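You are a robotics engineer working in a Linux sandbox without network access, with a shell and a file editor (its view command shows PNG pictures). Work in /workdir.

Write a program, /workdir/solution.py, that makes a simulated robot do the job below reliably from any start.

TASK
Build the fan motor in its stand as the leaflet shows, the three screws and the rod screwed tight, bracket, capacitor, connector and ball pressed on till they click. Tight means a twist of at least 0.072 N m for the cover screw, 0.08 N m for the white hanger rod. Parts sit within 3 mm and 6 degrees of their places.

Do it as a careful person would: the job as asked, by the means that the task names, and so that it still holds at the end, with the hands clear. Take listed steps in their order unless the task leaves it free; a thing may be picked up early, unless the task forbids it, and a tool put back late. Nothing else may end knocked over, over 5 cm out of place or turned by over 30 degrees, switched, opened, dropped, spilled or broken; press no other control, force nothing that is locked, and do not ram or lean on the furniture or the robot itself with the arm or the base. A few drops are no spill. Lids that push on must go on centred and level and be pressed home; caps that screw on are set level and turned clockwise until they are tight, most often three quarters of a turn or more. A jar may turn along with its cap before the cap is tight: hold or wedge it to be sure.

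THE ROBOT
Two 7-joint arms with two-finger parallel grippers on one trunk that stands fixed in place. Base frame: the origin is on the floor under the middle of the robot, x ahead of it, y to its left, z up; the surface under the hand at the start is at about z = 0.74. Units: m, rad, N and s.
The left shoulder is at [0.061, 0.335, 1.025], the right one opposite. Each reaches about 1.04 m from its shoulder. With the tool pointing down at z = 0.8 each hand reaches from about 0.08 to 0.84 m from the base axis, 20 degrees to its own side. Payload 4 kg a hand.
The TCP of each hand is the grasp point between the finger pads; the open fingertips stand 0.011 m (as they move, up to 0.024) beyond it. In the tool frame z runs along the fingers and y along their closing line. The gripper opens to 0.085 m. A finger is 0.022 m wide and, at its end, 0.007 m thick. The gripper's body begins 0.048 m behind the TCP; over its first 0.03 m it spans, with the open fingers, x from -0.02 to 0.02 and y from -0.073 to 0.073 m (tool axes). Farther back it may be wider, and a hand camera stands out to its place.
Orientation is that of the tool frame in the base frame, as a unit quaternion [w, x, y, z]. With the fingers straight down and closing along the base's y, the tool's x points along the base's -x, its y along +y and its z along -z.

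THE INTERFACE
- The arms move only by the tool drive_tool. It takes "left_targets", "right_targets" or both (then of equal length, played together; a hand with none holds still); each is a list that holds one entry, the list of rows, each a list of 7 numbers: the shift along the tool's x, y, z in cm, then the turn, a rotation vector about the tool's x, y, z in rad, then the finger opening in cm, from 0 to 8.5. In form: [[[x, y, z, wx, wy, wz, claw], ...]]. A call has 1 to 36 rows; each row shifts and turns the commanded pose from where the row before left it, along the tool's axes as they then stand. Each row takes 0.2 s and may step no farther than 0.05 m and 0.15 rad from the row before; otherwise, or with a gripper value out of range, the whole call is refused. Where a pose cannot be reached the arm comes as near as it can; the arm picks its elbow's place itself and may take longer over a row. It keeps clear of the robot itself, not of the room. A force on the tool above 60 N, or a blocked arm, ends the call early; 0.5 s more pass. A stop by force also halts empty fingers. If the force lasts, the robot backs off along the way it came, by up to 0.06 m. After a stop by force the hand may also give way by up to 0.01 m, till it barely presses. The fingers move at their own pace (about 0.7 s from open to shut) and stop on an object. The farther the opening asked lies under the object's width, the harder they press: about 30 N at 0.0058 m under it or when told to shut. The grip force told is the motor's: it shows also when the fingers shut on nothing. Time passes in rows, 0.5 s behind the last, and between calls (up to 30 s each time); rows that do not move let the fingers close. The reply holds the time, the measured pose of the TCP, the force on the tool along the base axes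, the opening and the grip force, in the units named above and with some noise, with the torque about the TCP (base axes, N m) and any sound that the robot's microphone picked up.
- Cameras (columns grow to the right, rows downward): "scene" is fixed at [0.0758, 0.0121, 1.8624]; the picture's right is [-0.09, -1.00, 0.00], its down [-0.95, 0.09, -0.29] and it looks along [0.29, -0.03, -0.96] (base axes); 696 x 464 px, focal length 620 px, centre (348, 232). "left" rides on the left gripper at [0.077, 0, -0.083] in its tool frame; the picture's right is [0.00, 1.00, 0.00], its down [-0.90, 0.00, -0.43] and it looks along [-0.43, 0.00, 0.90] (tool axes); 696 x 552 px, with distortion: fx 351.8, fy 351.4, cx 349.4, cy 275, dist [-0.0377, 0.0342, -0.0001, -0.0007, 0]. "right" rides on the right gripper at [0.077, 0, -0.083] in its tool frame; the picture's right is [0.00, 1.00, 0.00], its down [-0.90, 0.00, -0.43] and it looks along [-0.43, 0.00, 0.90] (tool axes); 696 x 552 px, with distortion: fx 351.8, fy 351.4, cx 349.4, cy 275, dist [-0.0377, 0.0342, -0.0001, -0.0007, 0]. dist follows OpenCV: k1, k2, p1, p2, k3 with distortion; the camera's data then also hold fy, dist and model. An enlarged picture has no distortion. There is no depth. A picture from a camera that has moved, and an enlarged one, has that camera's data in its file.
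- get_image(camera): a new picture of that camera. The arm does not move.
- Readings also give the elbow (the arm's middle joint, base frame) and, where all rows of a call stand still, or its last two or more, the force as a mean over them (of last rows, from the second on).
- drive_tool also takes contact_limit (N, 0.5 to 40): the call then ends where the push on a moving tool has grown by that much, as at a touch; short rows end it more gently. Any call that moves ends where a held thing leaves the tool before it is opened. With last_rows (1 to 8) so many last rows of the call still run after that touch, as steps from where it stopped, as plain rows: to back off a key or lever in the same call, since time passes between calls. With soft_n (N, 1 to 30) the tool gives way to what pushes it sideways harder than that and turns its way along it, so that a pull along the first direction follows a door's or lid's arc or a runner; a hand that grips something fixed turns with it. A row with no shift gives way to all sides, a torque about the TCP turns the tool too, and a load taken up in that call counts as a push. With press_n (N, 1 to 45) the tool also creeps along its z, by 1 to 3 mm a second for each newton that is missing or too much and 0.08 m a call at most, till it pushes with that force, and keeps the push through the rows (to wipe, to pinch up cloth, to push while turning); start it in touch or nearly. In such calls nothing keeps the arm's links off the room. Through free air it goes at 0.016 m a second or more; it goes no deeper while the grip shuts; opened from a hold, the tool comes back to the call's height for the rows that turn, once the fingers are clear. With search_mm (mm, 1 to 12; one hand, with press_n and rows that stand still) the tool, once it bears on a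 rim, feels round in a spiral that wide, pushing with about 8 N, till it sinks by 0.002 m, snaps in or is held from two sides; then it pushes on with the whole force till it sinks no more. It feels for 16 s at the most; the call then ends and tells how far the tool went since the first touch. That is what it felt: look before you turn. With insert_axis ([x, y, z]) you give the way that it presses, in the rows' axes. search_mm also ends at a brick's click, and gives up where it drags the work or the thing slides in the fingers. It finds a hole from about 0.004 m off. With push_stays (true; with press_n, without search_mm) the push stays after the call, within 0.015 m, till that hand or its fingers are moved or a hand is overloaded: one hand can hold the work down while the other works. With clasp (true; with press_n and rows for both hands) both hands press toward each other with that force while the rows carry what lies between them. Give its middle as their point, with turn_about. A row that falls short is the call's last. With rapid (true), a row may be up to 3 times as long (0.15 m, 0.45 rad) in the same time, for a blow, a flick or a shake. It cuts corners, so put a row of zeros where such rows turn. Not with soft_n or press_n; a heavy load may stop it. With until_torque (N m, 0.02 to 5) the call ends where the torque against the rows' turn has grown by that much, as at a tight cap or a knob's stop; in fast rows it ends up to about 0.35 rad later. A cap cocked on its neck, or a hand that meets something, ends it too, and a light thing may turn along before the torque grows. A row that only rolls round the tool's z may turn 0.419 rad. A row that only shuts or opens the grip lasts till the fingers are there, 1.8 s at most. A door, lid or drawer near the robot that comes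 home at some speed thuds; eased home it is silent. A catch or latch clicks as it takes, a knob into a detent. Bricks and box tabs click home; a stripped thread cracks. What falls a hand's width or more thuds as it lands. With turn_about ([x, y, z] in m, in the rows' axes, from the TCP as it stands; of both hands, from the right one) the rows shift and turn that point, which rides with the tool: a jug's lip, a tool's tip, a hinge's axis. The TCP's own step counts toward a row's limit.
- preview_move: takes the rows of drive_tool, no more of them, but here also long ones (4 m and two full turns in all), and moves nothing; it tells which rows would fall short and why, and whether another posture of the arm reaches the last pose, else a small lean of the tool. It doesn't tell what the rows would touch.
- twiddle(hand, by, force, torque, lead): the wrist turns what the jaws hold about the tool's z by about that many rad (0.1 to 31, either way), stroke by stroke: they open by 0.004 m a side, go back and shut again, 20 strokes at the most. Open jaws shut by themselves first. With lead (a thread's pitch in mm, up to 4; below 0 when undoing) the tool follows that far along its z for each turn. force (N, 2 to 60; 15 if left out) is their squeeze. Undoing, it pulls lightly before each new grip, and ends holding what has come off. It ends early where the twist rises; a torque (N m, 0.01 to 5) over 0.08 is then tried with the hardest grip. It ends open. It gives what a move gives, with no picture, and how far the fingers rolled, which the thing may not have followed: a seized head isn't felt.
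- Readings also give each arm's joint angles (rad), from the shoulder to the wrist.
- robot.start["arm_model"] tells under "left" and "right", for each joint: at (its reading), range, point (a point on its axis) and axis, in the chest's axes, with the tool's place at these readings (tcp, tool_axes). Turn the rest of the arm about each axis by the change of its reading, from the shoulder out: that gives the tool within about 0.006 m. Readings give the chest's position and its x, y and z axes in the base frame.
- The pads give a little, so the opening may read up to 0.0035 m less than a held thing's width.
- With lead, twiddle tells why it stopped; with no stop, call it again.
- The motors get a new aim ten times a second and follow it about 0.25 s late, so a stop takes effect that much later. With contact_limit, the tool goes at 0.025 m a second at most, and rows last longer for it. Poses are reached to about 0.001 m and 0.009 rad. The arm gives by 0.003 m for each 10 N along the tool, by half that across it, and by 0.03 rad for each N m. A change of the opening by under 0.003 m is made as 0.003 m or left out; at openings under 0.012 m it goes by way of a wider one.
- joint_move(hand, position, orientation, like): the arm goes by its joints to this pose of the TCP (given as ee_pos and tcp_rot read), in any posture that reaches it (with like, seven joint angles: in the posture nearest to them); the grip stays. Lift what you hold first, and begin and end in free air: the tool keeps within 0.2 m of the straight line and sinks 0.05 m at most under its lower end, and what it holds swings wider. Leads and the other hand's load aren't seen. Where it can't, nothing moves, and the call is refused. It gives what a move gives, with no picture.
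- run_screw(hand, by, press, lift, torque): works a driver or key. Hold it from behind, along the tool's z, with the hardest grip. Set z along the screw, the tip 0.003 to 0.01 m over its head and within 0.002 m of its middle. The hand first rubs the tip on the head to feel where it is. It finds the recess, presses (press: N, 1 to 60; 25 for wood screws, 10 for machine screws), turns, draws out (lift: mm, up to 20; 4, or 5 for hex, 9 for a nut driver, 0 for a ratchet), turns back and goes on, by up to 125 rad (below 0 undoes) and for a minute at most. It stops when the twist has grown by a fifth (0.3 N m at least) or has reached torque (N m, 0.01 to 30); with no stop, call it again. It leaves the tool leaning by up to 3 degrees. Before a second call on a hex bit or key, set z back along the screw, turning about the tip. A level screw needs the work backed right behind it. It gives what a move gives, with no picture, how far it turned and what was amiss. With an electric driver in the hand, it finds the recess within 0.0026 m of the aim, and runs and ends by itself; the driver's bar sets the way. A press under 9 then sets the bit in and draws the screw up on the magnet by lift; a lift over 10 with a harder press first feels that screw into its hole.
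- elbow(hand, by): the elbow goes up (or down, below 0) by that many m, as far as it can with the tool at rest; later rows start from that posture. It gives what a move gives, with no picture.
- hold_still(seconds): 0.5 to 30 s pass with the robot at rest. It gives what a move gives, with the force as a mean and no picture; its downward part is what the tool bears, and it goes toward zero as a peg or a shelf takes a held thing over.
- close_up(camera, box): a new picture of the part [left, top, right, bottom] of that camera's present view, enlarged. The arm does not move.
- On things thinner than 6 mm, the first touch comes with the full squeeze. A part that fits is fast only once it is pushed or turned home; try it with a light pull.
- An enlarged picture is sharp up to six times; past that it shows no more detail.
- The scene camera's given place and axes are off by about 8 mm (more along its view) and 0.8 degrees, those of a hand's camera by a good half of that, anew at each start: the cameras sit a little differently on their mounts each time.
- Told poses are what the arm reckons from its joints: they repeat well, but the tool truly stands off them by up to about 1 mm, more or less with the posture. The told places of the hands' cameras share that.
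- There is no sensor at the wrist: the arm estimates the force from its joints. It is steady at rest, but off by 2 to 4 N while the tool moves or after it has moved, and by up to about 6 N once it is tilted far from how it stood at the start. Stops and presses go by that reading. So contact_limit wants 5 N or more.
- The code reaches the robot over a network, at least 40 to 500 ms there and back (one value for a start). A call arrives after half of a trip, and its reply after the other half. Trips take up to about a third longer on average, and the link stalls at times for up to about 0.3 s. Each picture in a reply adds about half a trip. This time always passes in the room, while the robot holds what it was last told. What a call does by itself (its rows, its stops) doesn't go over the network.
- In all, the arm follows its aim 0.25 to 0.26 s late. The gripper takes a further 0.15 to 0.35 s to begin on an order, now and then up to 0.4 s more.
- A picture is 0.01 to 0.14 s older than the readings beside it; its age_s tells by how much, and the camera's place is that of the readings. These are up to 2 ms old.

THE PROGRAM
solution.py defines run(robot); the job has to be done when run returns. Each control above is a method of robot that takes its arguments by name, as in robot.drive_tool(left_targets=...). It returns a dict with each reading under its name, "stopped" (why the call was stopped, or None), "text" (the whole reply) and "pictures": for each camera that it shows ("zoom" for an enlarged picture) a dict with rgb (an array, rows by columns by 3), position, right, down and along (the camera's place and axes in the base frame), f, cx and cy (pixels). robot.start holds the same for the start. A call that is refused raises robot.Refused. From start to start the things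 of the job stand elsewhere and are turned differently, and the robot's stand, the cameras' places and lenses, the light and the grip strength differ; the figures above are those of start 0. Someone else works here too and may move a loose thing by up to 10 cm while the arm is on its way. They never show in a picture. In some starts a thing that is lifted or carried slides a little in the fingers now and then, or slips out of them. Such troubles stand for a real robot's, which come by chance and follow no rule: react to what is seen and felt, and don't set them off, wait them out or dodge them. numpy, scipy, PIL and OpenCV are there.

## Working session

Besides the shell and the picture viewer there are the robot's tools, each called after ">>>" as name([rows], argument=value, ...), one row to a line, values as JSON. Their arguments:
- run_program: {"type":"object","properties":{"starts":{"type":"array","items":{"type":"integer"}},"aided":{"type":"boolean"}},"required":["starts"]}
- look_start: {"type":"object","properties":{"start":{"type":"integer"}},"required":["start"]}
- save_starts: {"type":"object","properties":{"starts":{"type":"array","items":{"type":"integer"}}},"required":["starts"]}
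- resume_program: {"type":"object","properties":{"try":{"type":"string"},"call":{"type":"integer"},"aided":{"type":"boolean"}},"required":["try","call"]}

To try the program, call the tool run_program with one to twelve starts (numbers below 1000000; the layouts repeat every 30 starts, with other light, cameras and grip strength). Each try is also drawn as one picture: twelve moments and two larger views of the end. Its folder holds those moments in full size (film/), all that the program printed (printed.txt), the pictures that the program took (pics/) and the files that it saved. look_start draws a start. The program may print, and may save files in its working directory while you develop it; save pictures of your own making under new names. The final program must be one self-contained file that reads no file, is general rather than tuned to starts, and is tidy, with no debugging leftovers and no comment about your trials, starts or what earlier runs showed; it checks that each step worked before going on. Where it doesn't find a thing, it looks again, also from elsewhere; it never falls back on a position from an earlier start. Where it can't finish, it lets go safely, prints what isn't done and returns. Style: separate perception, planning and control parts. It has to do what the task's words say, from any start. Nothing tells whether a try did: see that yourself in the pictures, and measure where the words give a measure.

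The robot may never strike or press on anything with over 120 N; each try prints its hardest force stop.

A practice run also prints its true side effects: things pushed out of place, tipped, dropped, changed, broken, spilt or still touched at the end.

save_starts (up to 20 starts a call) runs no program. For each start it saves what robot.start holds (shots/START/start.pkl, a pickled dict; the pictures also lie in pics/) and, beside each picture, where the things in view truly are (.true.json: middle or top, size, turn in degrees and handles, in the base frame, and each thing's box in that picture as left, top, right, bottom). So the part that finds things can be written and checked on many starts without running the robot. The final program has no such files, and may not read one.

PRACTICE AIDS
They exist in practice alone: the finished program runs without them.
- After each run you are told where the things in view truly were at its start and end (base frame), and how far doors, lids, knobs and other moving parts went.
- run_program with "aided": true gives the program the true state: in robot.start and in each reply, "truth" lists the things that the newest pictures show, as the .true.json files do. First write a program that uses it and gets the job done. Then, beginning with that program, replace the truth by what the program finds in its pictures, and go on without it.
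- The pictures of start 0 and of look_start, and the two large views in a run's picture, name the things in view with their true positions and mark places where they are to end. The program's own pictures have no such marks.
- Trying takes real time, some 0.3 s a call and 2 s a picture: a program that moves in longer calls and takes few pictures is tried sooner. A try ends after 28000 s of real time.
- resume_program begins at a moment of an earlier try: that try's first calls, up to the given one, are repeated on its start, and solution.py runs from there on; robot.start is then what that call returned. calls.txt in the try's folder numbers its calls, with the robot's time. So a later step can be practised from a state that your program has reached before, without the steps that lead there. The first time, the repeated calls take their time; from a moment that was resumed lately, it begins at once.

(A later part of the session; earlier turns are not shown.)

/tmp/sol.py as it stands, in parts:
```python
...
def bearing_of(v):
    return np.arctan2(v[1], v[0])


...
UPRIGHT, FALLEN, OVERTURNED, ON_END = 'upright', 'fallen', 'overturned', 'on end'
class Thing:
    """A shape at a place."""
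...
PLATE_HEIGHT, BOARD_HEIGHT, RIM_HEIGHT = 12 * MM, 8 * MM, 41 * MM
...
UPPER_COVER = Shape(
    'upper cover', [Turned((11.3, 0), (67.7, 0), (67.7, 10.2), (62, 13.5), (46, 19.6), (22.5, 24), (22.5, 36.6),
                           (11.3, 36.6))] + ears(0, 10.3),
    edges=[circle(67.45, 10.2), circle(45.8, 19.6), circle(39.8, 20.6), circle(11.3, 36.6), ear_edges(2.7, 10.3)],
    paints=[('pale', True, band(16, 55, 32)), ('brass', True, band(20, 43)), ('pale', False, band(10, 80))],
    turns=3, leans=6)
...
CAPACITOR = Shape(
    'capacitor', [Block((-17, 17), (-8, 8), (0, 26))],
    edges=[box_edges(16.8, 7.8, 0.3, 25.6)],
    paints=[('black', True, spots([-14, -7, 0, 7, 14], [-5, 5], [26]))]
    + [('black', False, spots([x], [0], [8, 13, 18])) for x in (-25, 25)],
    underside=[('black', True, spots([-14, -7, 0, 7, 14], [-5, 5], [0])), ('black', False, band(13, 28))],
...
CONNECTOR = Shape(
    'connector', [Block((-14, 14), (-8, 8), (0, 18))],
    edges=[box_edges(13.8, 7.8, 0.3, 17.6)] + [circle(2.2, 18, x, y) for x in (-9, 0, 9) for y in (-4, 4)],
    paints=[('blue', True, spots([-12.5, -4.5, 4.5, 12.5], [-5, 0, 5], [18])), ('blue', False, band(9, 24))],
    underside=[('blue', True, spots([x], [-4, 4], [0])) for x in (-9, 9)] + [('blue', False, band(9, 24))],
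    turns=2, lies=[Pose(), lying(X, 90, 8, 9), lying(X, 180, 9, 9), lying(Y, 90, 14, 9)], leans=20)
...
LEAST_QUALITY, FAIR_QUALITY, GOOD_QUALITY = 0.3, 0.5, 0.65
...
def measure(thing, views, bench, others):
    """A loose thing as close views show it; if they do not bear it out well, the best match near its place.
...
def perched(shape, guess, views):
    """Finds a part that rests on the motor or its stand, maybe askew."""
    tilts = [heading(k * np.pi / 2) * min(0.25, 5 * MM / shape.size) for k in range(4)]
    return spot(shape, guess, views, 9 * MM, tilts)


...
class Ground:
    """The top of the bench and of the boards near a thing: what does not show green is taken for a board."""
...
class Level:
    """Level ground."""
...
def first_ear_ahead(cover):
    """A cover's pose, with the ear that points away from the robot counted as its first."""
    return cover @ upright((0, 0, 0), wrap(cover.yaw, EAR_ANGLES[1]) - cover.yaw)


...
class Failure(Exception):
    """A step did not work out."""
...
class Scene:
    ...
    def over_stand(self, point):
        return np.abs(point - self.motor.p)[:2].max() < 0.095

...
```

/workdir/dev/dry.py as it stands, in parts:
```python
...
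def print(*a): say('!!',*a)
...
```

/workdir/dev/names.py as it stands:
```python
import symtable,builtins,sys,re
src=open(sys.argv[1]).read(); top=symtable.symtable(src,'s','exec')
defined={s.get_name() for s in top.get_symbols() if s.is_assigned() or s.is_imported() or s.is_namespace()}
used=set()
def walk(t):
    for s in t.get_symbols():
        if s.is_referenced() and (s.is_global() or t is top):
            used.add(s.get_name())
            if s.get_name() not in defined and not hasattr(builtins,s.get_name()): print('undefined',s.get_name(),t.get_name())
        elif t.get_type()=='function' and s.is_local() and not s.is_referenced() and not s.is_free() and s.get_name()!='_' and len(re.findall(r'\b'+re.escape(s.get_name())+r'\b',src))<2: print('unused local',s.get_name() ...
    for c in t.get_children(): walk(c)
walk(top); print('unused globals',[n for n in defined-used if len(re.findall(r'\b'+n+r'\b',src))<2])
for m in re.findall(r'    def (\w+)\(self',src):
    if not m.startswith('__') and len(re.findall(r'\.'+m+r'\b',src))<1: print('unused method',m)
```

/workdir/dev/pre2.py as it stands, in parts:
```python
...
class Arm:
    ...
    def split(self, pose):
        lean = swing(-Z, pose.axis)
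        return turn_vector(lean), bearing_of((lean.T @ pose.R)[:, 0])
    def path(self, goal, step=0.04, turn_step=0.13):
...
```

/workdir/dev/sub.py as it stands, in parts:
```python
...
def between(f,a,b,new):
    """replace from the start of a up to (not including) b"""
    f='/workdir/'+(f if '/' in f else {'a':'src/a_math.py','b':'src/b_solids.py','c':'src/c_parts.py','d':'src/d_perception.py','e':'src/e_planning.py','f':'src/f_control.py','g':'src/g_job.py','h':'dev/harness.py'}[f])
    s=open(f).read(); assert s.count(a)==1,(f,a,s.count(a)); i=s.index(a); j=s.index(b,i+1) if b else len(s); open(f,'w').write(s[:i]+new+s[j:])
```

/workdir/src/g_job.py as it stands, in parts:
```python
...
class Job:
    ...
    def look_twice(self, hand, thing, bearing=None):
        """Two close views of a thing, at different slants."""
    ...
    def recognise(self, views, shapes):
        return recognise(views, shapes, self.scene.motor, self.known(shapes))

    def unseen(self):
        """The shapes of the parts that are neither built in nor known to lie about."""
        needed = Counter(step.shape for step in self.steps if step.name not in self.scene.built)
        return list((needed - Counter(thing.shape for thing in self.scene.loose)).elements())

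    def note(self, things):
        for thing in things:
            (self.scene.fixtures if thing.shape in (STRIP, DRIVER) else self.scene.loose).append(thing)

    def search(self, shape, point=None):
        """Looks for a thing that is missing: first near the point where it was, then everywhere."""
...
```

```bash
cd /workdir; grep -h "examined .* \(capacitor\|connector\)" runs/03[678]_*/log.txt runs/040*/log.txt | awk '{t=$(NF-1); print $5, t, $7}' | python3 -c "
import sys,collections,numpy as np
D=collections.defaultdict(list)
for l in sys.stdin:
    a=l.split()
    try: D[a[0],a[1]].append(float(a[2]))
    except: pass
for k,v in D.items():
    if len(v)>3: print(k,len(v),np.percentile(v,[0,10,50,90]).round(2))
"
python3 - <<'E'
import sys; sys.path.insert(0,'dev')
from sub import *
between('g','''        self.scene.loose.remove(thing)
        if self.scene.over_stand(thing.middle):
            seen = perched''','''    # ---- Taking things ----''','''        self.scene.loose.remove(thing)
        seen = self.locate(thing, views)
        if not seen:
            self.search(shape, thing.middle)
            self.mistaken.append(thing)
            raise Failure(f'the {shape.name} was not where it had been seen')
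        seen = self.oriented(hand, seen, views)
        self.scene.loose.append(seen)
        self.note(stray for stray in self.recognise(views, self.unseen()) if stray.quality > FAIR_QUALITY)
        if self.scene.over_stand(thing.middle):
            return seen, Level(bench + PLATE_HEIGHT)
        return seen, Ground(views[0], seen.middle, bench)

    def locate(self, thing, views):
        """A loose thing as close views show it, or None if they do not."""
        if not self.scene.over_stand(thing.middle):
            return measure(thing, views, self.scene.bench, self.scene.things)
        seen = perched(thing.shape, thing.pose, views)
        return seen if seen.quality > FAIR_QUALITY else None

    def oriented(self, hand, thing, views):
        """Settles what a thing's outline leaves open: which ear is its first, or which face its top. A box that may
        have tumbled is looked at from two more sides for that."""
        shape, pose = thing.shape, thing.pose
        if shape is UPPER_COVER:
            return Thing(shape, first_ear_ahead(pose), thing.quality)
        if shape not in (CAPACITOR, CONNECTOR):
            return thing
        telling = thing.stance == UPRIGHT or (shape is CAPACITOR and thing.stance == FALLEN)
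        if self.setbacks or not telling or thing.quality < 0.6:
            for side in -1, 1:
                views = views + self.look_twice(hand, thing, bearing_of(pose.R @ (Y + Z) * side))
            thing = self.locate(thing, views) or thing
        elif thing.stance == UPRIGHT:
            return thing
        return (turned_by_its_print if shape is CAPACITOR else turned_by_its_contacts)(thing, views)

''')
E
sed -n '/def examine/,/def fetch/p' src/g_job.py | head -20; cat dev/sub.py
```

```text
('capacitor', 't0') 101 [0.68 0.73 0.78 0.88]
('connector', 't0') 133 [0.8  0.86 0.88 0.89]
('capacitor', 't90') 55 [0.43 0.55 0.69 0.77]
('connector', 't90') 11 [0.38 0.49 0.51 0.76]
('capacitor', 't61') 4 [0.52 0.55 0.61 0.62]
    def examine(self, hand, thing):
        """Measures a loose thing from close by. Gives it anew, with the ground that it rests on."""
        shape, bench = thing.shape, self.scene.bench
        wish = hand.arm.azimuth(thing.middle) + (0, 1, -1)[self.setbacks % 3]
        views = self.look_twice(hand, thing, open_side(thing, self.scene.near(thing.middle, 0.05, but=thing), wish))
        self.scene.loose.remove(thing)
        seen = self.locate(thing, views)
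        if not seen:
            self.search(shape, thing.middle)
            self.mistaken.append(thing)
            raise Failure(f'the {shape.name} was not where it had been seen')
        seen = self.oriented(hand, seen, views)
        self.scene.loose.append(seen)
        self.note(stray for stray in self.recognise(views, self.unseen()) if stray.quality > FAIR_QUALITY)
        if self.scene.over_stand(thing.middle):
            return seen, Level(bench + PLATE_HEIGHT)
        return seen, Ground(views[0], seen.middle, bench)

    def locate(self, thing, views):
        """A loose thing as close views show it, or None if they do not."""
def sub(f,a,b):
    f='/workdir/'+(f if '/' in f else {'a':'src/a_math.py','b':'src/b_solids.py','c':'src/c_parts.py','d':'src/d_perception.py','e':'src/e_planning.py','f':'src/f_control.py','g':'src/g_job.py','h':'dev/harness.py'}[f])
    s=open(f).read(); assert s.count(a)==1,(f,a,s.count(a)); open(f,'w').write(s.replace(a,b))
def between(f,a,b,new):
    """replace from the start of a up to (not including) b"""
    f='/workdir/'+(f if '/' in f else {'a':'src/a_math.py','b':'src/b_solids.py','c':'src/c_parts.py','d':'src/d_perception.py','e':'src/e_planning.py','f':'src/f_control.py','g':'src/g_job.py','h':'dev/harness.py'}[f])
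    s=open(f).read(); assert s.count(a)==1,(f,a,s.count(a)); i=s.index(a); j=s.index(b,i+1) if b else len(s); open(f,'w').write(s[:i]+new+s[j:])
```

```bash
cd /workdir; sed -i 's/if self.setbacks or not telling or thing.quality < 0.6:/if self.setbacks or not telling or thing.quality < GOOD_QUALITY:/' src/g_job.py; dev/mk.sh ""; python3 dev/names.py /tmp/sol.py; python3 dev/dry.py 0 1 020_start1 | cut -c1-200
```

```text
unused globals ['run']
020_start1 28s rows 5935 screw:shift l l0 o14; screw:shift l l0 o14; screw:shift l l0 o14; capacitor:right r l35 o14;
bearing hidden 0.00/0.00 angle 94/94 | rotor ring hidden 0.17/0.17 angle 91/91 | stator hidden 0.06/0.06 angle 90/90 | spacer hidden 0.00/0.00 angle 95/95 | upper cover hidden 0.10/0.10 angle 74/74 | 
```

>>> run_program(starts=[151,152,154,156,157,158,160,164,167,169,171,172], aided=true)

```text
start 151: the program ran to its end; ended at 2144 s after 1029 calls; force stops 0; side effects: none; picture: runs/041_start151/film.png
truly, at the start (base frame, m): ball bearing middle [0.438, 0.313, 0.753], turned -90.0 degrees; rotor ring middle [0.503, 0.533, 0.755], turned -90.0 degrees; wound stator middle [0.653, 0.533, 0.802], turned -90.0 degrees; brass spacer middle [0.389, 0.513, 0.745], turned -25.0 degrees; ball bearing middle [0.438, 0.383, 0.753], turned -90.0 degrees; upper motor cover middle [0.617, 0.368, 0.766], turned -90.0 degrees; black collar middle [0.421, -0.185, 0.757], turned 21.0 degrees; white bell cover middle [0.663, -0.028, 0.783], turned -90.0 degrees; cover screw middle [0.458, -0.17, 0.752], turned -155.0 degrees; cover screw middle [0.43, 0.029, 0.751], turned -38.0 degrees; cover screw middle [0.446, -0.231, 0.752], turned -151.0 degrees; clip bracket middle [0.563, -0.018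, 0.755], turned -90.0 degrees; black box capacitor middle [0.563, -0.098, 0.761], turned -90.0 degrees; blue connector middle [0.503, -0.251, 0.757], turned 15.0 degrees; white hanger rod middle [0.678, -0.133, 0.807], turned -90.0 degrees; black hanger ball middle [0.562, -0.222, 0.759], turned 50.0 degrees
truly, at the end (base frame, m): ball bearing middle [0.569, 0.158, 0.763], turned -30.0 degrees; rotor ring middle [0.569, 0.158, 0.781], turned -49.0 degrees; wound stator middle [0.569, 0.158, 0.812], turned -48.0 degrees; brass spacer middle [0.569, 0.157, 0.798], turned 25.0 degrees; ball bearing middle [0.569, 0.158, 0.808], turned -45.0 degrees; upper motor cover middle [0.578, 0.158, 0.799], turned -90.0 degrees; white bell cover middle [0.57, 0.158, 0.859], turned -31.0 degrees; cover screw middle [0.53, 0.09, 0.786], turned 51.0 degrees; clip bracket middle [0.569, 0.158, 0.839], turned -90.0 degrees; white hanger rod middle [0.569, 0.158, 0.905], turned -69.0 degrees; black hanger ball middle [0.569, 0.158, 0.958], turned -69.0 degrees; yellow screwdriver middle [0.496, -0.102, 0.768], turned 90.0 degrees; motor parts board middle [0.563, 0.448, 0.75], turned -90.0 degrees
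bell: the right hand was stopped: stopped in row 7 (right hand): the held thing left the tool; the commanded pose is now the measured one

start 152: the program ran to its end; ended at 2376 s after 1039 calls; force stops 0; side effects: none; picture: runs/041_start152/film.png
truly, at the start (base frame, m): ball bearing middle [0.438, 0.263, 0.753], turned -90.0 degrees; rotor ring middle [0.503, 0.483, 0.755], turned -90.0 degrees; wound stator middle [0.733, 0.475, 0.796], turned 114.0 degrees; brass spacer middle [0.397, 0.471, 0.75], turned -136.0 degrees; ball bearing middle [0.438, 0.333, 0.753], turned -90.0 degrees; upper motor cover middle [0.617, 0.318, 0.766], turned -90.0 degrees; black collar middle [0.413, -0.073, 0.757], turned 139.0 degrees; white bell cover middle [0.663, -0.078, 0.783], turned -90.0 degrees; cover screw middle [0.551, -0.142, 0.752], turned 83.0 degrees; cover screw middle [0.422, -0.226, 0.752], turned -91.0 degrees; cover screw middle [0.443, -0.199, 0.752], turned -3.0 degrees; clip bracket middle [0.563, -0.068, 0.755], turned -90.0 degrees; black box capacitor middle [0.443, -0.252, 0.756], turned 84.0 degrees; blue connector middle [0.567, -0.3, 0.757], turned -87.0 degrees; white hanger rod middle [0.678, -0.183, 0.807], turned -90.0 degrees; black hanger ball middle [0.639, -0.287, 0.759], turned 11.0 degrees
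truly, at the end (base frame, m): ball bearing middle [0.568, 0.108, 0.763], turned -30.0 degrees; rotor ring middle [0.568, 0.108, 0.781], turned -70.0 degrees; wound stator middle [0.568, 0.109, 0.812], turned 163.0 degrees; brass spacer middle [0.568, 0.108, 0.798], turned -107.0 degrees; ball bearing middle [0.568, 0.108, 0.808], turned -24.0 degrees; upper motor cover middle [0.577, 0.108, 0.799], turned -90.0 degrees; black collar middle [0.568, 0.108, 0.823], turned 144.0 degrees; white bell cover middle [0.568, 0.109, 0.859], turned -30.0 degrees; cover screw middle [0.646, 0.108, 0.786], turned 17.0 degrees; cover screw middle [0.529, 0.041, 0.786], turned 55.0 degrees; cover screw middle [0.529, 0.176, 0.786], turned 64.0 degrees; clip bracket middle [0.568, 0.109, 0.839], turned -90.0 degrees; black box capacitor middle [0.567, 0.135, 0.848], turned -89.0 degrees; blue connector middle [0.568, 0.083, 0.844], turned 90.0 degrees; white hanger rod middle [0.568, 0.109, 0.905], turned -109.0 degrees; black hanger ball middle [0.568, 0.109, 0.958], turned 31.0 degrees
bell: the right hand was stopped: stopped in row 1 (right hand): the held thing left the tool; the commanded pose is now the measured one

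start 154: the program ran to its end; ended at 2294 s after 1100 calls; force stops 0; side effects: none; picture: runs/041_start154/film.png
truly, at the start (base frame, m): ball bearing middle [0.288, 0.163, 0.753], turned -90.0 degrees; rotor ring middle [0.353, 0.383, 0.755], turned -90.0 degrees; wound stator middle [0.617, 0.417, 0.792], turned -180.0 degrees; brass spacer middle [0.288, 0.298, 0.753], turned -90.0 degrees; ball bearing middle [0.288, 0.233, 0.753], turned -90.0 degrees; upper motor cover middle [0.467, 0.218, 0.766], turned -90.0 degrees; black collar middle [0.288, -0.283, 0.757], turned -90.0 degrees; white bell cover middle [0.513, -0.178, 0.783], turned -90.0 degrees; cover screw middle [0.305, -0.248, 0.752], turned 66.0 degrees; clip bracket middle [0.413, -0.168, 0.755], turned -90.0 degrees; black box capacitor middle [0.402, -0.257, 0.756], turned -118.0 degrees; blue connector middle [0.414, -0.412, 0.757], turned 113.0 degrees; white hanger rod middle [0.528, -0.283, 0.807], turned -90.0 degrees; black hanger ball middle [0.521, -0.352, 0.759], turned 60.0 degrees; hanger parts board middle [0.413, -0.283, 0.752], turned -90.0 degrees; lower motor cover middle [0.427, 0.007, 0.766], turned -90.0 degrees
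truly, at the end (base frame, m): rotor ring middle [0.419, 0.008, 0.781], turned -30.0 degrees; wound stator middle [0.419, 0.007, 0.812], turned -140.0 degrees; upper motor cover middle [0.428, 0.008, 0.799], turned -90.0 degrees; white bell cover middle [0.419, 0.008, 0.859], turned -150.0 degrees; cover screw middle [0.38, -0.06, 0.786], turned 85.0 degrees; cover screw middle [0.38, 0.075, 0.786], turned -163.0 degrees; clip bracket middle [0.419, 0.007, 0.839], turned -91.0 degrees; black box capacitor middle [0.419, 0.033, 0.848], turned -91.0 degrees; white hanger rod middle [0.419, 0.007, 0.905], turned -149.0 degrees; black hanger ball middle [0.419, 0.007, 0.958], turned 0.0 degrees; yellow screwdriver middle [0.346, -0.252, 0.768], turned 90.0 degrees; motor parts board middle [0.415, 0.3, 0.75], turned -90.0 degrees; hanger parts board middle [0.413, -0.283, 0.752], turned -90.0 degrees
screw 3: the left hand was stopped: stopped in row 4 (left hand): the held thing left the tool; the commanded pose is now the measured one
capacitor: the fingers met something at the capacitor
capacitor: the fingers met something at the capacitor

start 156: the program ran to its end; ended at 2163 s after 945 calls; force stops 0; side effects: none; picture: runs/041_start156/film.png
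truly, at the start (base frame, m): ball bearing middle [0.338, 0.113, 0.753], turned -90.0 degrees; rotor ring middle [0.403, 0.333, 0.755], turned -90.0 degrees; wound stator middle [0.553, 0.333, 0.802], turned -90.0 degrees; brass spacer middle [0.289, 0.379, 0.745], turned 70.0 degrees; ball bearing middle [0.338, 0.183, 0.753], turned -90.0 degrees; upper motor cover middle [0.517, 0.168, 0.766], turned -90.0 degrees; black collar middle [0.333, -0.415, 0.757], turned 94.0 degrees; white bell cover middle [0.563, -0.228, 0.783], turned -90.0 degrees; cover screw middle [0.338, -0.198, 0.758], turned -90.0 degrees; cover screw middle [0.371, -0.435, 0.752], turned -144.0 degrees; cover screw middle [0.342, -0.359, 0.752], turned -147.0 degrees; clip bracket middle [0.463, -0.218, 0.755], turned -90.0 degrees; black box capacitor middle [0.328, -0.307, 0.756], turned 5.0 degrees; blue connector middle [0.499, -0.398, 0.757], turned 32.0 degrees; white hanger rod middle [0.578, -0.333, 0.807], turned -90.0 degrees; black hanger ball middle [0.562, -0.419, 0.759], turned -109.0 degrees
truly, at the end (base frame, m): ball bearing middle [0.468, -0.044, 0.808], turned 16.0 degrees; rotor ring middle [0.469, -0.044, 0.781], turned -30.0 degrees; wound stator middle [0.469, -0.044, 0.812], turned -30.0 degrees; brass spacer middle [0.469, -0.044, 0.798], turned 131.0 degrees; ball bearing middle [0.469, -0.044, 0.763], turned -8.0 degrees; upper motor cover middle [0.478, -0.044, 0.799], turned -90.0 degrees; white bell cover middle [0.469, -0.044, 0.859], turned -150.0 degrees; cover screw middle [0.546, -0.044, 0.786], turned -18.0 degrees; cover screw middle [0.429, 0.024, 0.786], turned 24.0 degrees; cover screw middle [0.429, -0.111, 0.786], turned -161.0 degrees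; clip bracket middle [0.469, -0.044, 0.839], turned -90.0 degrees; black box capacitor middle [0.469, -0.018, 0.848], turned -89.0 degrees; blue connector middle [0.469, -0.07, 0.844], turned 90.0 degrees; white hanger rod middle [0.469, -0.044, 0.905], turned -149.0 degrees; black hanger ball middle [0.469, -0.044, 0.958], turned -150.0 degrees; yellow screwdriver middle [0.396, -0.303, 0.768], turned 90.0 degrees
screw 2: the screw has moved
screw 3: the screw was not where it had been seen

start 157: the program ran to its end; ended at 2649 s after 1069 calls; force stops 0; side effects: none; picture: runs/041_start157/film.png
truly, at the start (base frame, m): ball bearing middle [0.338, 0.313, 0.753], turned -90.0 degrees; rotor ring middle [0.403, 0.533, 0.755], turned -90.0 degrees; wound stator middle [0.637, 0.552, 0.796], turned 162.0 degrees; brass spacer middle [0.338, 0.448, 0.753], turned -90.0 degrees; ball bearing middle [0.296, 0.532, 0.751], turned 124.0 degrees; upper motor cover middle [0.517, 0.368, 0.766], turned -90.0 degrees; black collar middle [0.345, -0.166, 0.757], turned -69.0 degrees; white bell cover middle [0.563, -0.028, 0.783], turned -90.0 degrees; cover screw middle [0.338, 0.002, 0.758], turned -90.0 degrees; cover screw middle [0.475, -0.094, 0.752], turned -177.0 degrees; cover screw middle [0.337, -0.112, 0.752], turned -125.0 degrees; clip bracket middle [0.463, -0.018, 0.755], turned -90.0 degrees; black box capacitor middle [0.349, -0.224, 0.756], turned -6.0 degrees; blue connector middle [0.532, -0.256, 0.757], turned 29.0 degrees; white hanger rod middle [0.578, -0.133, 0.807], turned -90.0 degrees; black hanger ball middle [0.474, -0.258, 0.759], turned -93.0 degrees
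truly, at the end (base frame, m): rotor ring middle [0.469, 0.158, 0.781], turned -88.0 degrees; wound stator middle [0.469, 0.158, 0.812], turned -160.0 degrees; upper motor cover middle [0.478, 0.158, 0.799], turned -90.0 degrees; white bell cover middle [0.469, 0.158, 0.859], turned -11.0 degrees; cover screw middle [0.43, 0.225, 0.786], turned 65.0 degrees; cover screw middle [0.43, 0.09, 0.786], turned 73.0 degrees; clip bracket middle [0.469, 0.158, 0.839], turned -90.0 degrees; white hanger rod middle [0.469, 0.158, 0.905], turned -146.0 degrees; black hanger ball middle [0.469, 0.158, 0.958], turned -173.0 degrees; yellow screwdriver middle [0.396, -0.103, 0.768], turned 90.0 degrees; hanger parts board middle [0.463, -0.133, 0.752], turned -90.0 degrees; motor parts board middle [0.463, 0.448, 0.75], turned -90.0 degrees
spacer: the spacer has moved
spacer: the spacer was not where it had been seen
screw 3: the right hand was stopped: stopped in row 4 (right hand): the held thing left the tool; the commanded pose is now the measured one
bracket: the left hand was stopped: stopped in row 5 (left hand): the held thing left the tool; the commanded pose is now the measured one

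start 158: the program ran to its end; ended at 1963 s after 879 calls; force stops 0; side effects: none; picture: runs/041_start158/film.png
truly, at the start (base frame, m): ball bearing middle [0.288, 0.213, 0.753], turned -90.0 degrees; rotor ring middle [0.353, 0.433, 0.755], turned -90.0 degrees; wound stator middle [0.582, 0.463, 0.792], turned -88.0 degrees; brass spacer middle [0.288, 0.348, 0.753], turned -90.0 degrees; ball bearing middle [0.246, 0.469, 0.751], turned 159.0 degrees; upper motor cover middle [0.467, 0.268, 0.766], turned -90.0 degrees; black collar middle [0.297, -0.298, 0.757], turned -35.0 degrees; white bell cover middle [0.513, -0.128, 0.783], turned -90.0 degrees; clip bracket middle [0.413, -0.118, 0.755], turned -90.0 degrees; black box capacitor middle [0.413, -0.198, 0.761], turned -90.0 degrees; blue connector middle [0.464, -0.229, 0.757], turned 89.0 degrees; white hanger rod middle [0.528, -0.233, 0.807], turned -90.0 degrees; black hanger ball middle [0.358, -0.348, 0.759], turned -108.0 degrees; lower motor cover middle [0.427, 0.057, 0.766], turned -90.0 degrees; motor stand middle [0.418, 0.057, 0.759], turned -90.0 degrees; fan motor leaflet middle [0.712, 0.133, 0.873], turned -91.0 degrees
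truly, at the end (base frame, m): ball bearing middle [0.419, 0.058, 0.763], turned 152.0 degrees; rotor ring middle [0.419, 0.057, 0.781], turned -30.0 degrees; wound stator middle [0.419, 0.058, 0.812], turned -48.0 degrees; brass spacer middle [0.42, 0.058, 0.798], turned -30.0 degrees; upper motor cover middle [0.429, 0.058, 0.799], turned -90.0 degrees; white bell cover middle [0.419, 0.058, 0.859], turned -170.0 degrees; cover screw middle [0.38, 0.125, 0.786], turned 166.0 degrees; clip bracket middle [0.419, 0.058, 0.839], turned -90.0 degrees; black box capacitor middle [0.419, 0.084, 0.848], turned 90.0 degrees; blue connector middle [0.42, 0.032, 0.844], turned 90.0 degrees; white hanger rod middle [0.419, 0.058, 0.905], turned -149.0 degrees; black hanger ball middle [0.419, 0.058, 0.958], turned -128.0 degrees; yellow screwdriver middle [0.346, -0.202, 0.768], turned 90.0 degrees; motor parts board middle [0.413, 0.348, 0.75], turned -90.0 degrees; hanger parts board middle [0.413, -0.233, 0.752], turned -90.0 degrees

start 160: the program ran to its end; ended at 2173 s after 941 calls; force stops 0; side effects: none; picture: runs/041_start160/film.png
truly, at the start (base frame, m): ball bearing middle [0.438, 0.263, 0.753], turned -90.0 degrees; rotor ring middle [0.503, 0.483, 0.755], turned -90.0 degrees; wound stator middle [0.709, 0.517, 0.8], turned -68.0 degrees; brass spacer middle [0.438, 0.398, 0.753], turned -90.0 degrees; ball bearing middle [0.438, 0.333, 0.753], turned -90.0 degrees; upper motor cover middle [0.617, 0.318, 0.766], turned -90.0 degrees; black collar middle [0.56, -0.046, 0.757], turned -159.0 degrees; white bell cover middle [0.663, -0.078, 0.783], turned -90.0 degrees; cover screw middle [0.438, -0.048, 0.758], turned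 -90.0 degrees; cover screw middle [0.439, -0.178, 0.752], turned 69.0 degrees; cover screw middle [0.426, -0.018, 0.752], turned -2.0 degrees; clip bracket middle [0.413, -0.241, 0.755], turned 13.0 degrees; black box capacitor middle [0.562, -0.135, 0.756], turned 99.0 degrees; blue connector middle [0.571, -0.254, 0.757], turned -141.0 degrees; white hanger rod middle [0.678, -0.183, 0.807], turned -90.0 degrees; black hanger ball middle [0.648, -0.278, 0.759], turned -72.0 degrees
truly, at the end (base frame, m): ball bearing middle [0.568, 0.108, 0.763], turned -32.0 degrees; rotor ring middle [0.568, 0.108, 0.781], turned -71.0 degrees; wound stator middle [0.568, 0.108, 0.812], turned -29.0 degrees; brass spacer middle [0.568, 0.108, 0.798], turned -51.0 degrees; ball bearing middle [0.568, 0.108, 0.808], turned -28.0 degrees; upper motor cover middle [0.578, 0.108, 0.799], turned -90.0 degrees; black collar middle [0.568, 0.108, 0.823], turned -80.0 degrees; white bell cover middle [0.568, 0.108, 0.859], turned -70.0 degrees; cover screw middle [0.646, 0.108, 0.786], turned 79.0 degrees; cover screw middle [0.529, 0.04, 0.786], turned 134.0 degrees; black box capacitor middle [0.568, 0.134, 0.848], turned -90.0 degrees; white hanger rod middle [0.568, 0.108, 0.905], turned -110.0 degrees; black hanger ball middle [0.568, 0.108, 0.958], turned -52.0 degrees; yellow screwdriver middle [0.496, -0.152, 0.768], turned 90.0 degrees; motor parts board middle [0.563, 0.398, 0.75], turned -90.0 degrees; hanger parts board middle [0.563, -0.183, 0.752], turned -90.0 degrees
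screw 3: the right hand was stopped: stopped in row 1 (right hand): the held thing left the tool; the commanded pose is now the measured one

start 164: the program ran to its end; ended at 2178 s after 1065 calls; force stops 0; side effects: none; picture: runs/041_start164/film.png
truly, at the start (base frame, m): ball bearing middle [0.388, 0.213, 0.753], turned -90.0 degrees; rotor ring middle [0.453, 0.433, 0.755], turned -90.0 degrees; wound stator middle [0.684, 0.458, 0.792], turned -57.0 degrees; brass spacer middle [0.364, 0.408, 0.753], turned 119.0 degrees; ball bearing middle [0.498, 0.53, 0.75], turned -103.0 degrees; upper motor cover middle [0.567, 0.268, 0.766], turned -90.0 degrees; black collar middle [0.369, -0.069, 0.757], turned 93.0 degrees; white bell cover middle [0.667, -0.331, 0.783], turned 71.0 degrees; cover screw middle [0.544, -0.134, 0.751], turned -15.0 degrees; cover screw middle [0.481, -0.209, 0.751], turned -167.0 degrees; cover screw middle [0.489, -0.112, 0.751], turned 164.0 degrees; clip bracket middle [0.394, -0.282, 0.755], turned 86.0 degrees; black box capacitor middle [0.546, -0.094, 0.756], turned 142.0 degrees; blue connector middle [0.575, -0.223, 0.757], turned 104.0 degrees; white hanger rod middle [0.628, -0.233, 0.807], turned -90.0 degrees; black hanger ball middle [0.53, -0.33, 0.759], turned 25.0 degrees
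truly, at the end (base frame, m): ball bearing middle [0.518, 0.057, 0.763], turned -33.0 degrees; rotor ring middle [0.518, 0.056, 0.781], turned -30.0 degrees; wound stator middle [0.518, 0.057, 0.812], turned -16.0 degrees; brass spacer middle [0.518, 0.057, 0.798], turned 161.0 degrees; upper motor cover middle [0.527, 0.057, 0.799], turned -90.0 degrees; black collar middle [0.518, 0.057, 0.823], turned -164.0 degrees; white bell cover middle [0.518, 0.057, 0.859], turned 12.0 degrees; cover screw middle [0.479, -0.011, 0.786], turned 71.0 degrees; cover screw middle [0.479, 0.124, 0.786], turned 77.0 degrees; cover screw middle [0.596, 0.057, 0.786], turned 15.0 degrees; black box capacitor middle [0.518, 0.083, 0.848], turned 91.0 degrees; white hanger rod middle [0.518, 0.057, 0.905], turned -150.0 degrees; black hanger ball middle [0.518, 0.057, 0.958], turned -35.0 degrees; yellow screwdriver middle [0.446, -0.202, 0.768], turned 90.0 degrees; motor parts board middle [0.513, 0.348, 0.75], turned -90.0 degrees; hanger parts board middle [0.513, -0.233, 0.752], turned -90.0 degrees
rotor ring: the left hand was stopped: stopped in row 5 (left hand): the held thing left the tool; the commanded pose is now the measured one
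upper bearing: the bearing has moved
upper bearing: the bearing was not where it had been seen
screw 2: the right hand was stopped: stopped in row 4 (right hand): the held thing left the tool; the commanded pose is now the measured one

start 167: the program ran to its end; ended at 2160 s after 977 calls; force stops 0; side effects: none; picture: runs/041_start167/film.png
truly, at the start (base frame, m): ball bearing middle [0.488, 0.263, 0.753], turned -90.0 degrees; rotor ring middle [0.553, 0.483, 0.755], turned -90.0 degrees; wound stator middle [0.703, 0.483, 0.802], turned -90.0 degrees; brass spacer middle [0.686, 0.582, 0.745], turned 133.0 degrees; ball bearing middle [0.488, 0.333, 0.753], turned -90.0 degrees; upper motor cover middle [0.667, 0.318, 0.766], turned -90.0 degrees; black collar middle [0.486, -0.23, 0.757], turned -147.0 degrees; white bell cover middle [0.713, -0.078, 0.783], turned -90.0 degrees; cover screw middle [0.469, -0.151, 0.752], turned -169.0 degrees; cover screw middle [0.524, -0.029, 0.751], turned 79.0 degrees; cover screw middle [0.485, -0.016, 0.751], turned 48.0 degrees; clip bracket middle [0.613, -0.068, 0.755], turned -90.0 degrees; black box capacitor middle [0.613, -0.148, 0.761], turned -90.0 degrees; blue connector middle [0.739, -0.297, 0.757], turned -7.0 degrees; white hanger rod middle [0.728, -0.183, 0.807], turned -90.0 degrees; black hanger ball middle [0.7, -0.238, 0.759], turned 103.0 degrees
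truly, at the end (base frame, m): ball bearing middle [0.618, 0.108, 0.763], turned -34.0 degrees; rotor ring middle [0.618, 0.108, 0.781], turned -70.0 degrees; wound stator middle [0.619, 0.108, 0.812], turned -49.0 degrees; brass spacer middle [0.619, 0.108, 0.798], turned 93.0 degrees; ball bearing middle [0.618, 0.108, 0.808], turned -26.0 degrees; upper motor cover middle [0.627, 0.108, 0.799], turned -90.0 degrees; white bell cover middle [0.619, 0.108, 0.859], turned -70.0 degrees; cover screw middle [0.579, 0.176, 0.786], turned 133.0 degrees; cover screw middle [0.696, 0.108, 0.786], turned 24.0 degrees; cover screw middle [0.579, 0.04, 0.786], turned 102.0 degrees; clip bracket middle [0.619, 0.108, 0.839], turned -90.0 degrees; black box capacitor middle [0.618, 0.134, 0.848], turned 90.0 degrees; white hanger rod middle [0.619, 0.108, 0.905], turned -106.0 degrees; black hanger ball middle [0.619, 0.108, 0.958], turned 63.0 degrees; yellow screwdriver middle [0.546, -0.153, 0.768], turned 90.0 degrees
lower bearing: the left hand was stopped: stopped in row 5 (left hand): the held thing left the tool; the commanded pose is now the measured one
screw 3: the right hand was stopped: stopped in row 4 (right hand): the held thing left the tool; the commanded pose is now the measured one

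start 169: the program ran to its end; ended at 2085 s after 961 calls; force stops 0; side effects: none; picture: runs/041_start169/film.png
truly, at the start (base frame, m): ball bearing middle [0.438, 0.263, 0.753], turned -90.0 degrees; rotor ring middle [0.503, 0.483, 0.755], turned -90.0 degrees; wound stator middle [0.738, 0.481, 0.796], turned 95.0 degrees; brass spacer middle [0.396, 0.467, 0.75], turned 126.0 degrees; ball bearing middle [0.438, 0.333, 0.753], turned -90.0 degrees; upper motor cover middle [0.617, 0.318, 0.766], turned -90.0 degrees; black collar middle [0.476, -0.287, 0.757], turned -3.0 degrees; white bell cover middle [0.663, -0.078, 0.783], turned -90.0 degrees; cover screw middle [0.456, -0.244, 0.751], turned -133.0 degrees; cover screw middle [0.431, -0.241, 0.751], turned -121.0 degrees; cover screw middle [0.479, -0.022, 0.751], turned 151.0 degrees; clip bracket middle [0.563, -0.068, 0.755], turned -90.0 degrees; black box capacitor middle [0.563, -0.148, 0.761], turned -90.0 degrees; blue connector middle [0.617, -0.163, 0.757], turned 50.0 degrees; white hanger rod middle [0.678, -0.183, 0.807], turned -90.0 degrees; black hanger ball middle [0.588, -0.243, 0.759], turned 100.0 degrees
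truly, at the end (base frame, m): ball bearing middle [0.569, 0.108, 0.763], turned -32.0 degrees; rotor ring middle [0.569, 0.107, 0.781], turned -68.0 degrees; wound stator middle [0.57, 0.108, 0.812], turned 114.0 degrees; brass spacer middle [0.57, 0.108, 0.798], turned -162.0 degrees; ball bearing middle [0.569, 0.108, 0.808], turned -22.0 degrees; upper motor cover middle [0.578, 0.108, 0.799], turned -90.0 degrees; white bell cover middle [0.57, 0.108, 0.859], turned -70.0 degrees; cover screw middle [0.53, 0.04, 0.786], turned 75.0 degrees; cover screw middle [0.647, 0.108, 0.786], turned 30.0 degrees; clip bracket middle [0.57, 0.108, 0.839], turned -90.0 degrees; black box capacitor middle [0.569, 0.134, 0.848], turned 91.0 degrees; blue connector middle [0.57, 0.082, 0.844], turned 90.0 degrees; white hanger rod middle [0.57, 0.108, 0.905], turned -108.0 degrees; black hanger ball middle [0.57, 0.108, 0.958], turned -17.0 degrees; yellow screwdriver middle [0.496, -0.152, 0.768], turned 90.0 degrees; motor parts board middle [0.563, 0.398, 0.75], turned -90.0 degrees

start 171: the program ran to its end; ended at 2101 s after 902 calls; force stops 0; side effects: none; picture: runs/041_start171/film.png
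truly, at the start (base frame, m): ball bearing middle [0.438, 0.163, 0.753], turned -90.0 degrees; rotor ring middle [0.503, 0.383, 0.755], turned -90.0 degrees; wound stator middle [0.731, 0.395, 0.792], turned -153.0 degrees; brass spacer middle [0.438, 0.298, 0.753], turned -90.0 degrees; ball bearing middle [0.438, 0.233, 0.753], turned -90.0 degrees; upper motor cover middle [0.617, 0.218, 0.766], turned -90.0 degrees; black collar middle [0.414, -0.372, 0.757], turned 29.0 degrees; white bell cover middle [0.663, -0.178, 0.783], turned -90.0 degrees; cover screw middle [0.433, -0.333, 0.752], turned 90.0 degrees; cover screw middle [0.438, -0.183, 0.758], turned -90.0 degrees; cover screw middle [0.454, -0.387, 0.752], turned -157.0 degrees; clip bracket middle [0.563, -0.168, 0.755], turned -90.0 degrees; black box capacitor middle [0.563, -0.248, 0.761], turned -90.0 degrees; blue connector middle [0.579, -0.359, 0.757], turned -54.0 degrees; white hanger rod middle [0.678, -0.283, 0.807], turned -90.0 degrees; black hanger ball middle [0.513, -0.402, 0.759], turned -172.0 degrees
truly, at the end (base frame, m): ball bearing middle [0.569, 0.007, 0.763], turned -8.0 degrees; rotor ring middle [0.569, 0.007, 0.781], turned -30.0 degrees; wound stator middle [0.568, 0.007, 0.812], turned -93.0 degrees; brass spacer middle [0.568, 0.007, 0.798], turned -30.0 degrees; ball bearing middle [0.568, 0.007, 0.808], turned -27.0 degrees; upper motor cover middle [0.577, 0.007, 0.799], turned -90.0 degrees; white bell cover middle [0.569, 0.007, 0.859], turned -150.0 degrees; cover screw middle [0.647, 0.007, 0.786], turned 77.0 degrees; cover screw middle [0.53, 0.074, 0.786], turned 124.0 degrees; clip bracket middle [0.568, 0.007, 0.839], turned -90.0 degrees; black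 box capacitor middle [0.569, 0.033, 0.848], turned 90.0 degrees; blue connector middle [0.568, -0.019, 0.844], turned -91.0 degrees; white hanger rod middle [0.568, 0.007, 0.905], turned -150.0 degrees; black hanger ball middle [0.568, 0.007, 0.958], turned 147.0 degrees; yellow screwdriver middle [0.496, -0.252, 0.768], turned 90.0 degrees; motor parts board middle [0.562, 0.298, 0.75], turned -90.0 degrees
screw 3: the right hand was stopped: stopped in row 4 (right hand): the held thing left the tool; the commanded pose is now the measured one

start 172: the program ran to its end; ended at 2478 s after 1222 calls; force stops 0; side effects: none; picture: runs/041_start172/film.png
truly, at the start (base frame, m): ball bearing middle [0.438, 0.163, 0.753], turned -90.0 degrees; rotor ring middle [0.503, 0.383, 0.755], turned -90.0 degrees; wound stator middle [0.653, 0.383, 0.802], turned -90.0 degrees; brass spacer middle [0.58, 0.482, 0.745], turned -93.0 degrees; ball bearing middle [0.409, 0.397, 0.753], turned 180.0 degrees; upper motor cover middle [0.617, 0.218, 0.766], turned -90.0 degrees; black collar middle [0.423, -0.333, 0.757], turned 56.0 degrees; white bell cover middle [0.663, -0.178, 0.783], turned -90.0 degrees; cover screw middle [0.424, -0.286, 0.752], turned -68.0 degrees; cover screw middle [0.448, -0.286, 0.752], turned -79.0 degrees; cover screw middle [0.579, -0.259, 0.752], turned 48.0 degrees; clip bracket middle [0.563, -0.168, 0.755], turned -90.0 degrees; black box capacitor middle [0.443, -0.252, 0.756], turned 71.0 degrees; blue connector middle [0.645, -0.388, 0.757], turned 30.0 degrees; white hanger rod middle [0.678, -0.283, 0.807], turned -90.0 degrees; black hanger ball middle [0.58, -0.402, 0.759], turned 83.0 degrees
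truly, at the end (base frame, m): ball bearing middle [0.567, 0.008, 0.763], turned -8.0 degrees; rotor ring middle [0.567, 0.007, 0.781], turned -31.0 degrees; wound stator middle [0.567, 0.008, 0.812], turned -31.0 degrees; brass spacer middle [0.567, 0.008, 0.798], turned -132.0 degrees; ball bearing middle [0.567, 0.008, 0.808], turned -136.0 degrees; upper motor cover middle [0.576, 0.007, 0.799], turned -91.0 degrees; white bell cover middle [0.567, 0.008, 0.859], turned -150.0 degrees; cover screw middle [0.528, 0.075, 0.786], turned 112.0 degrees; cover screw middle [0.645, 0.007, 0.786], turned 36.0 degrees; clip bracket middle [0.567, 0.008, 0.839], turned -90.0 degrees; white hanger rod middle [0.567, 0.008, 0.905], turned -148.0 degrees; black hanger ball middle [0.567, 0.008, 0.958], turned 44.0 degrees; yellow screwdriver middle [0.496, -0.252, 0.768], turned 90.0 degrees; hanger parts board middle [0.563, -0.283, 0.752], turned -90.0 degrees
```

```bash
cd /workdir; cp dev/final_039.py solution.py; for f in runs/041_*/log.txt; do echo "$f $(grep -c 'heard.*\(click\|snap\)' $f) $(grep 'inspect \(capacitor\|connector\|collar\|bracket\)' $f | sed -E 's/.*inspect (\w+).*(d\(.*\)) (t[0-9]+).*/\1 \2 \3/' | tr '\n' ' ')"; done; for s in 154 157 160 164 167 171; do echo == $s; grep -B9 -A6 "PRINT screw.*left the tool" runs/041_start$s/log.txt | grep -v "recognised 0\|hover" | cut -c1-170; done
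```

```text
runs/041_start151/log.txt 4 collar d(0.0 -0.9 0.3) t0 bracket d(0.6 -0.8 0.3) t0 capacitor d(0.0 -0.7 0.3) t0 connector d(-0.3 -1.7 0.3) t0 
runs/041_start152/log.txt 4 collar d(-0.4 -2.0 0.5) t0 bracket d(-0.7 -1.5 0.5) t0 capacitor d(-0.4 -1.8 0.5) t0 connector d(-0.1 -1.1 0.5) t0 
runs/041_start154/log.txt 4 collar d(0.5 -0.2 0.4) t0 bracket d(0.5 0.4 0.4) t0 capacitor d(1.0 -0.2 0.4) t0 connector d(0.0 0.1 0.4) t0 
runs/041_start156/log.txt 4 collar d(-0.1 -1.1 -0.5) t0 bracket d(0.1 -0.5 -0.5) t0 capacitor d(0.2 -0.9 -0.5) t0 connector d(0.1 -0.6 -0.5) t0 
runs/041_start157/log.txt 4 collar d(0.4 0.4 0.5) t0 bracket d(0.7 1.0 0.5) t0 capacitor d(-0.2 0.9 0.5) t0 connector d(0.5 1.0 0.5) t0 
runs/041_start158/log.txt 4 collar d(-0.7 -0.3 -0.1) t0 bracket d(-0.1 -1.0 -0.1) t0 capacitor d(-0.2 -1.0 -0.1) t0 connector d(-0.0 -1.1 -0.1) t0 
runs/041_start160/log.txt 4 collar d(-0.3 0.4 0.7) t0 bracket d(-0.3 0.7 0.7) t0 capacitor d(-0.2 0.7 0.7) t0 connector d(-0.1 0.7 0.7) t0 
runs/041_start164/log.txt 4 collar d(-1.0 -0.3 0.4) t0 bracket d(-0.7 -0.6 0.4) t0 capacitor d(-0.4 -0.7 0.4) t0 connector d(-1.0 -0.4 0.4) t0 
runs/041_start167/log.txt 4 collar d(0.6 1.2 0.7) t0 bracket d(0.7 1.0 0.7) t0 capacitor d(0.8 1.1 0.7) t0 connector d(-0.3 1.3 0.7) t0 
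runs/041_start169/log.txt 4 collar d(-0.0 -0.3 0.3) t0 bracket d(0.7 0.0 0.3) t0 capacitor d(0.8 -0.0 0.3) t0 connector d(0.6 -1.1 0.3) t0 
runs/041_start171/log.txt 4 collar d(-0.9 -1.1 0.5) t0 bracket d(-1.1 -0.8 0.5) t0 capacitor d(-0.2 -1.0 0.5) t0 connector d(-0.6 -1.1 0.5) t0 
runs/041_start172/log.txt 4 collar d(3.3 2.4 0.4) t0 bracket d(0.3 0.3 0.4) t0 capacitor d(0.7 0.2 0.4) t0 connector d(0.4 0.5 0.4) t0 
== 154
 498  1017 picked opening 8.60 in hand (-17.6 0.0 24.5) grip 35.50
 503  1026   sank left left 12.10 at (315.2 171.0 774.7) F [1.3 0.2 0.7]
 505  1029 laid down (309.8 176.5 751.8) tilt 81.0 yaw -45.1
 511  1034 examined left screw q 0.71 (310.4 177.1 751.7) tilt 81.0 yaw -46.2 moved (0.6 0.6 -0.1) truth d(0.4 0.1 0.7) t81 y-166.0
 511  1034 grasp pass left in footing (-13.0 0.0 24.6) lean 0 tilt 0 roll -16 open 19.00
 517  1042   sank left left 1.80 at (301.8 186.4 771.8) F [1.  1.  5.5]
 519  1046 !! drive_tool ['stopped in row 4 (left hand): the held thing left the tool; the commanded pose is now the measured one']
 519  1046 PRINT screw 3: the left hand was stopped: stopped in row 4 (left hand): the held thing left the tool; the commanded pose is now the measured one 
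 527  1055 recognised 1 of 1 screw 0.82 313,177;
 533  1062 examined left screw q 0.65 (313.4 177.4 751.7) tilt 81.0 yaw -45.6 moved (-0.2 0.1 -0.0) truth d(0.4 -0.6 0.7) t81 y75.0
 533  1062 grasp pass left in footing (-13.0 0.0 24.6) lean 0 tilt 0 roll -15 open 19.00
 539  1072   sank left left 1.90 at (304.0 186.9 771.9) F [-0.2  1.3  4.8]
== 157
 517  1278 ===== screw 3 cpu 94 06:47
 520  1288   swung left (329.8 668.1 1059.8) [-0.9  0.3  0.   1.5 -0.   1.4  0. ]
 526  1298 examined right screw q 0.73 (337.0 -109.7 751.8) tilt 81.0 yaw 57.3 moved (-0.1 -0.0 -0.0) truth d(0.0 1.3 0.8) t81 y178.0
 526  1298 grasp pass right in footing (-13.0 0.0 24.6) lean 0 tilt 0 roll 20 open 19.00
 532  1310   sank right left 2.20 at (330.5 -120.3 772.3) F [ 3.4 -1.2  4.9]
 534  1315 picked opening 3.90 in hand (2.2 -0.0 22.9) grip 27.30
 536  1318 !! drive_tool ['stopped in row 4 (right hand): the held thing left the tool; the commanded pose is now the measured one']
 536  1318 PRINT screw 3: the right hand was stopped: stopped in row 4 (right hand): the held thing left the tool; the commanded pose is now the measured one 
 544  1332 recognised 1 of 1 screw 0.74 333,-114;
 550  1342 examined right screw q 0.74 (334.0 -115.0 751.8) tilt 81.0 yaw 64.7 moved (0.2 -0.0 -0.0) truth d(1.0 1.0 0.8) t81 y-175.0
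 550  1342 grasp pass right in footing (-13.0 -0.0 24.6) lean 0 tilt 0 roll 28 open 19.00
 556  1354   sank right left 2.10 at (329.2 -126.3 772.2) F [4.  1.1 6.5]
== 160
 469  1071 ===== screw 3 cpu 82 06:46
 472  1081   swung left (330.0 617.7 1059.7) [-0.8  0.2  0.   1.6 -0.   1.4  0. ]
 478  1091 examined right screw q 0.64 (426.3 -16.8 752.0) tilt 81.0 yaw 175.4 moved (2.9 0.0 8.0) truth d(0.3 0.2 1.0) t81 y55.0
 478  1091 grasp pass right in footing (-13.0 0.0 24.6) lean 0 tilt 0 roll -44 open 9.50
 484  1103   sank right left 3.40 at (439.6 -16.7 773.7) F [ 1.9 -2.2  5.8]
 486  1106 picked opening 4.00 in hand (-3.4 -0.0 22.9) grip 25.10
 487  1108 !! drive_tool ['stopped in row 1 (right hand): the held thing left the tool; the commanded pose is now the measured one']
 487  1108 PRINT screw 3: the right hand was stopped: stopped in row 1 (right hand): the held thing left the tool; the commanded pose is now the measured one 
 495  1120 recognised 1 of 1 screw 0.69 425,-20;
 501  1128 examined right screw q 0.72 (426.4 -19.7 752.0) tilt 81.0 yaw -158.1 moved (0.6 1.2 8.0) truth d(-0.6 0.3 1.0) t81 y104.0
 501  1128 grasp pass left in footing (-13.0 0.0 24.6) lean 0 tilt 0 roll 64 open 9.50
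 509  1148 examined left screw q 0.67 (427.1 -19.5 752.0) tilt 81.0 yaw -157.8 moved (0.7 0.2 0.0) truth d(0.1 0.5 1.0) t81 y104.0
== 164
 443   866 picked opening 8.80 in hand (-24.7 0.0 24.4) grip 33.50
 448   876   sank right left 11.40 at (523.0 -177.4 773.9) F [ 0.7 -0.3  2.5]
 450   879 laid down (512.6 -187.9 751.1) tilt 81.0 yaw 44.7
 456   885 examined right screw q 0.67 (512.2 -188.0 751.7) tilt 81.0 yaw 44.6 moved (-0.4 -0.2 0.6) truth d(-0.8 -0.0 0.7) t81 y-76.0
 456   885 grasp pass right in footing (-13.0 0.0 24.6) lean 0 tilt 0 roll 28 open 19.00
 461   893   sank right left 2.10 at (502.9 -197.2 772.1) F [-1.   0.1  4.9]
 463   897 !! drive_tool ['stopped in row 4 (right hand): the held thing left the tool; the commanded pose is now the measured one']
 463   897 PRINT screw 2: the right hand was stopped: stopped in row 4 (right hand): the held thing left the tool; the commanded pose is now the measured one 
 471   907 recognised 1 of 1 screw 0.73 510,-186;
 477   914 examined right screw q 0.64 (511.1 -185.7 751.7) tilt 81.0 yaw 55.2 moved (0.6 0.3 0.0) truth d(0.1 0.3 0.7) t81 y151.0
 477   914 grasp pass right in footing (-13.0 0.0 24.6) lean 0 tilt 0 roll 38 open 19.00
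 482   923   sank right left 2.50 at (503.5 -196.6 772.5) F [0.1 1.  6.8]
== 167
 515  1111 picked opening 3.60 in hand (-3.8 0.0 22.9) grip 31.50
 520  1120   sank right left 11.70 at (627.4 -272.4 773.0) F [-0.6  0.1  1. ]
 522  1124 laid down (613.6 -272.4 751.7) tilt 80.9 yaw 179.9
 528  1130 examined right screw q 0.58 (613.6 -271.4 752.0) tilt 81.0 yaw 176.1 moved (-0.0 1.0 0.3) truth d(-1.4 0.6 1.0) t81 y57.0
 528  1130 grasp pass right in footing (-13.0 0.0 24.6) lean 0 tilt 0 roll -10 open 19.00
 533  1138   sank right left 2.10 at (626.7 -272.1 772.4) F [-0.3 -2.1  5.5]
 535  1142 !! drive_tool ['stopped in row 4 (right hand): the held thing left the tool; the commanded pose is now the measured one']
 535  1142 PRINT screw 3: the right hand was stopped: stopped in row 4 (right hand): the held thing left the tool; the commanded pose is now the measured one 
 543  1152 recognised 1 of 1 screw 0.65 611,-270;
 549  1160 examined right screw q 0.59 (611.9 -270.2 752.0) tilt 81.0 yaw 173.8 moved (0.2 -0.0 -0.0) truth d(-0.1 0.8 1.0) t81 y54.0
 549  1160 grasp pass right in footing (-13.0 0.0 24.6) lean 0 tilt 0 roll -12 open 19.00
 554  1171   sank right left 2.10 at (624.8 -271.6 772.4) F [ 0.7 -0.1  2.2]
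== 171
 455  1063   sank left left 7.20 at (528.1 74.5 819.8) F [ 2.2 -2.1  0.5]
 456  1064   gauged -0.80
 456  1064 ===== screw 3 cpu 81 06:46
 464  1079 examined right screw q 0.54 (431.4 -333.9 751.8) tilt 81.0 yaw -93.3 moved (-0.8 0.6 0.0) truth d(-0.6 -0.9 0.8) t81 y147.0
 464  1079 grasp pass right in footing (-13.0 -0.0 24.6) lean 0 tilt 0 roll 85 open 19.00
 469  1090   sank right left 2.00 at (432.4 -320.8 772.1) F [-0.3 -0.5  2.7]
 471  1093 !! drive_tool ['stopped in row 4 (right hand): the held thing left the tool; the commanded pose is now the measured one']
 471  1093 PRINT screw 3: the right hand was stopped: stopped in row 4 (right hand): the held thing left the tool; the commanded pose is now the measured one 
 479  1106 recognised 1 of 1 screw 0.74 444,-330;
 485  1115 examined right screw q 0.52 (444.9 -330.3 751.8) tilt 81.0 yaw -54.5 moved (-0.0 0.0 0.0) truth d(-1.1 -1.3 0.8) t81 y-136.0
 485  1115 grasp pass right in footing (-13.0 -0.0 24.6) lean 0 tilt 0 roll -56 open 13.00
 490  1127   sank right left 2.30 at (437.6 -320.1 772.4) F [-1.8 -0.4  5.2]
```

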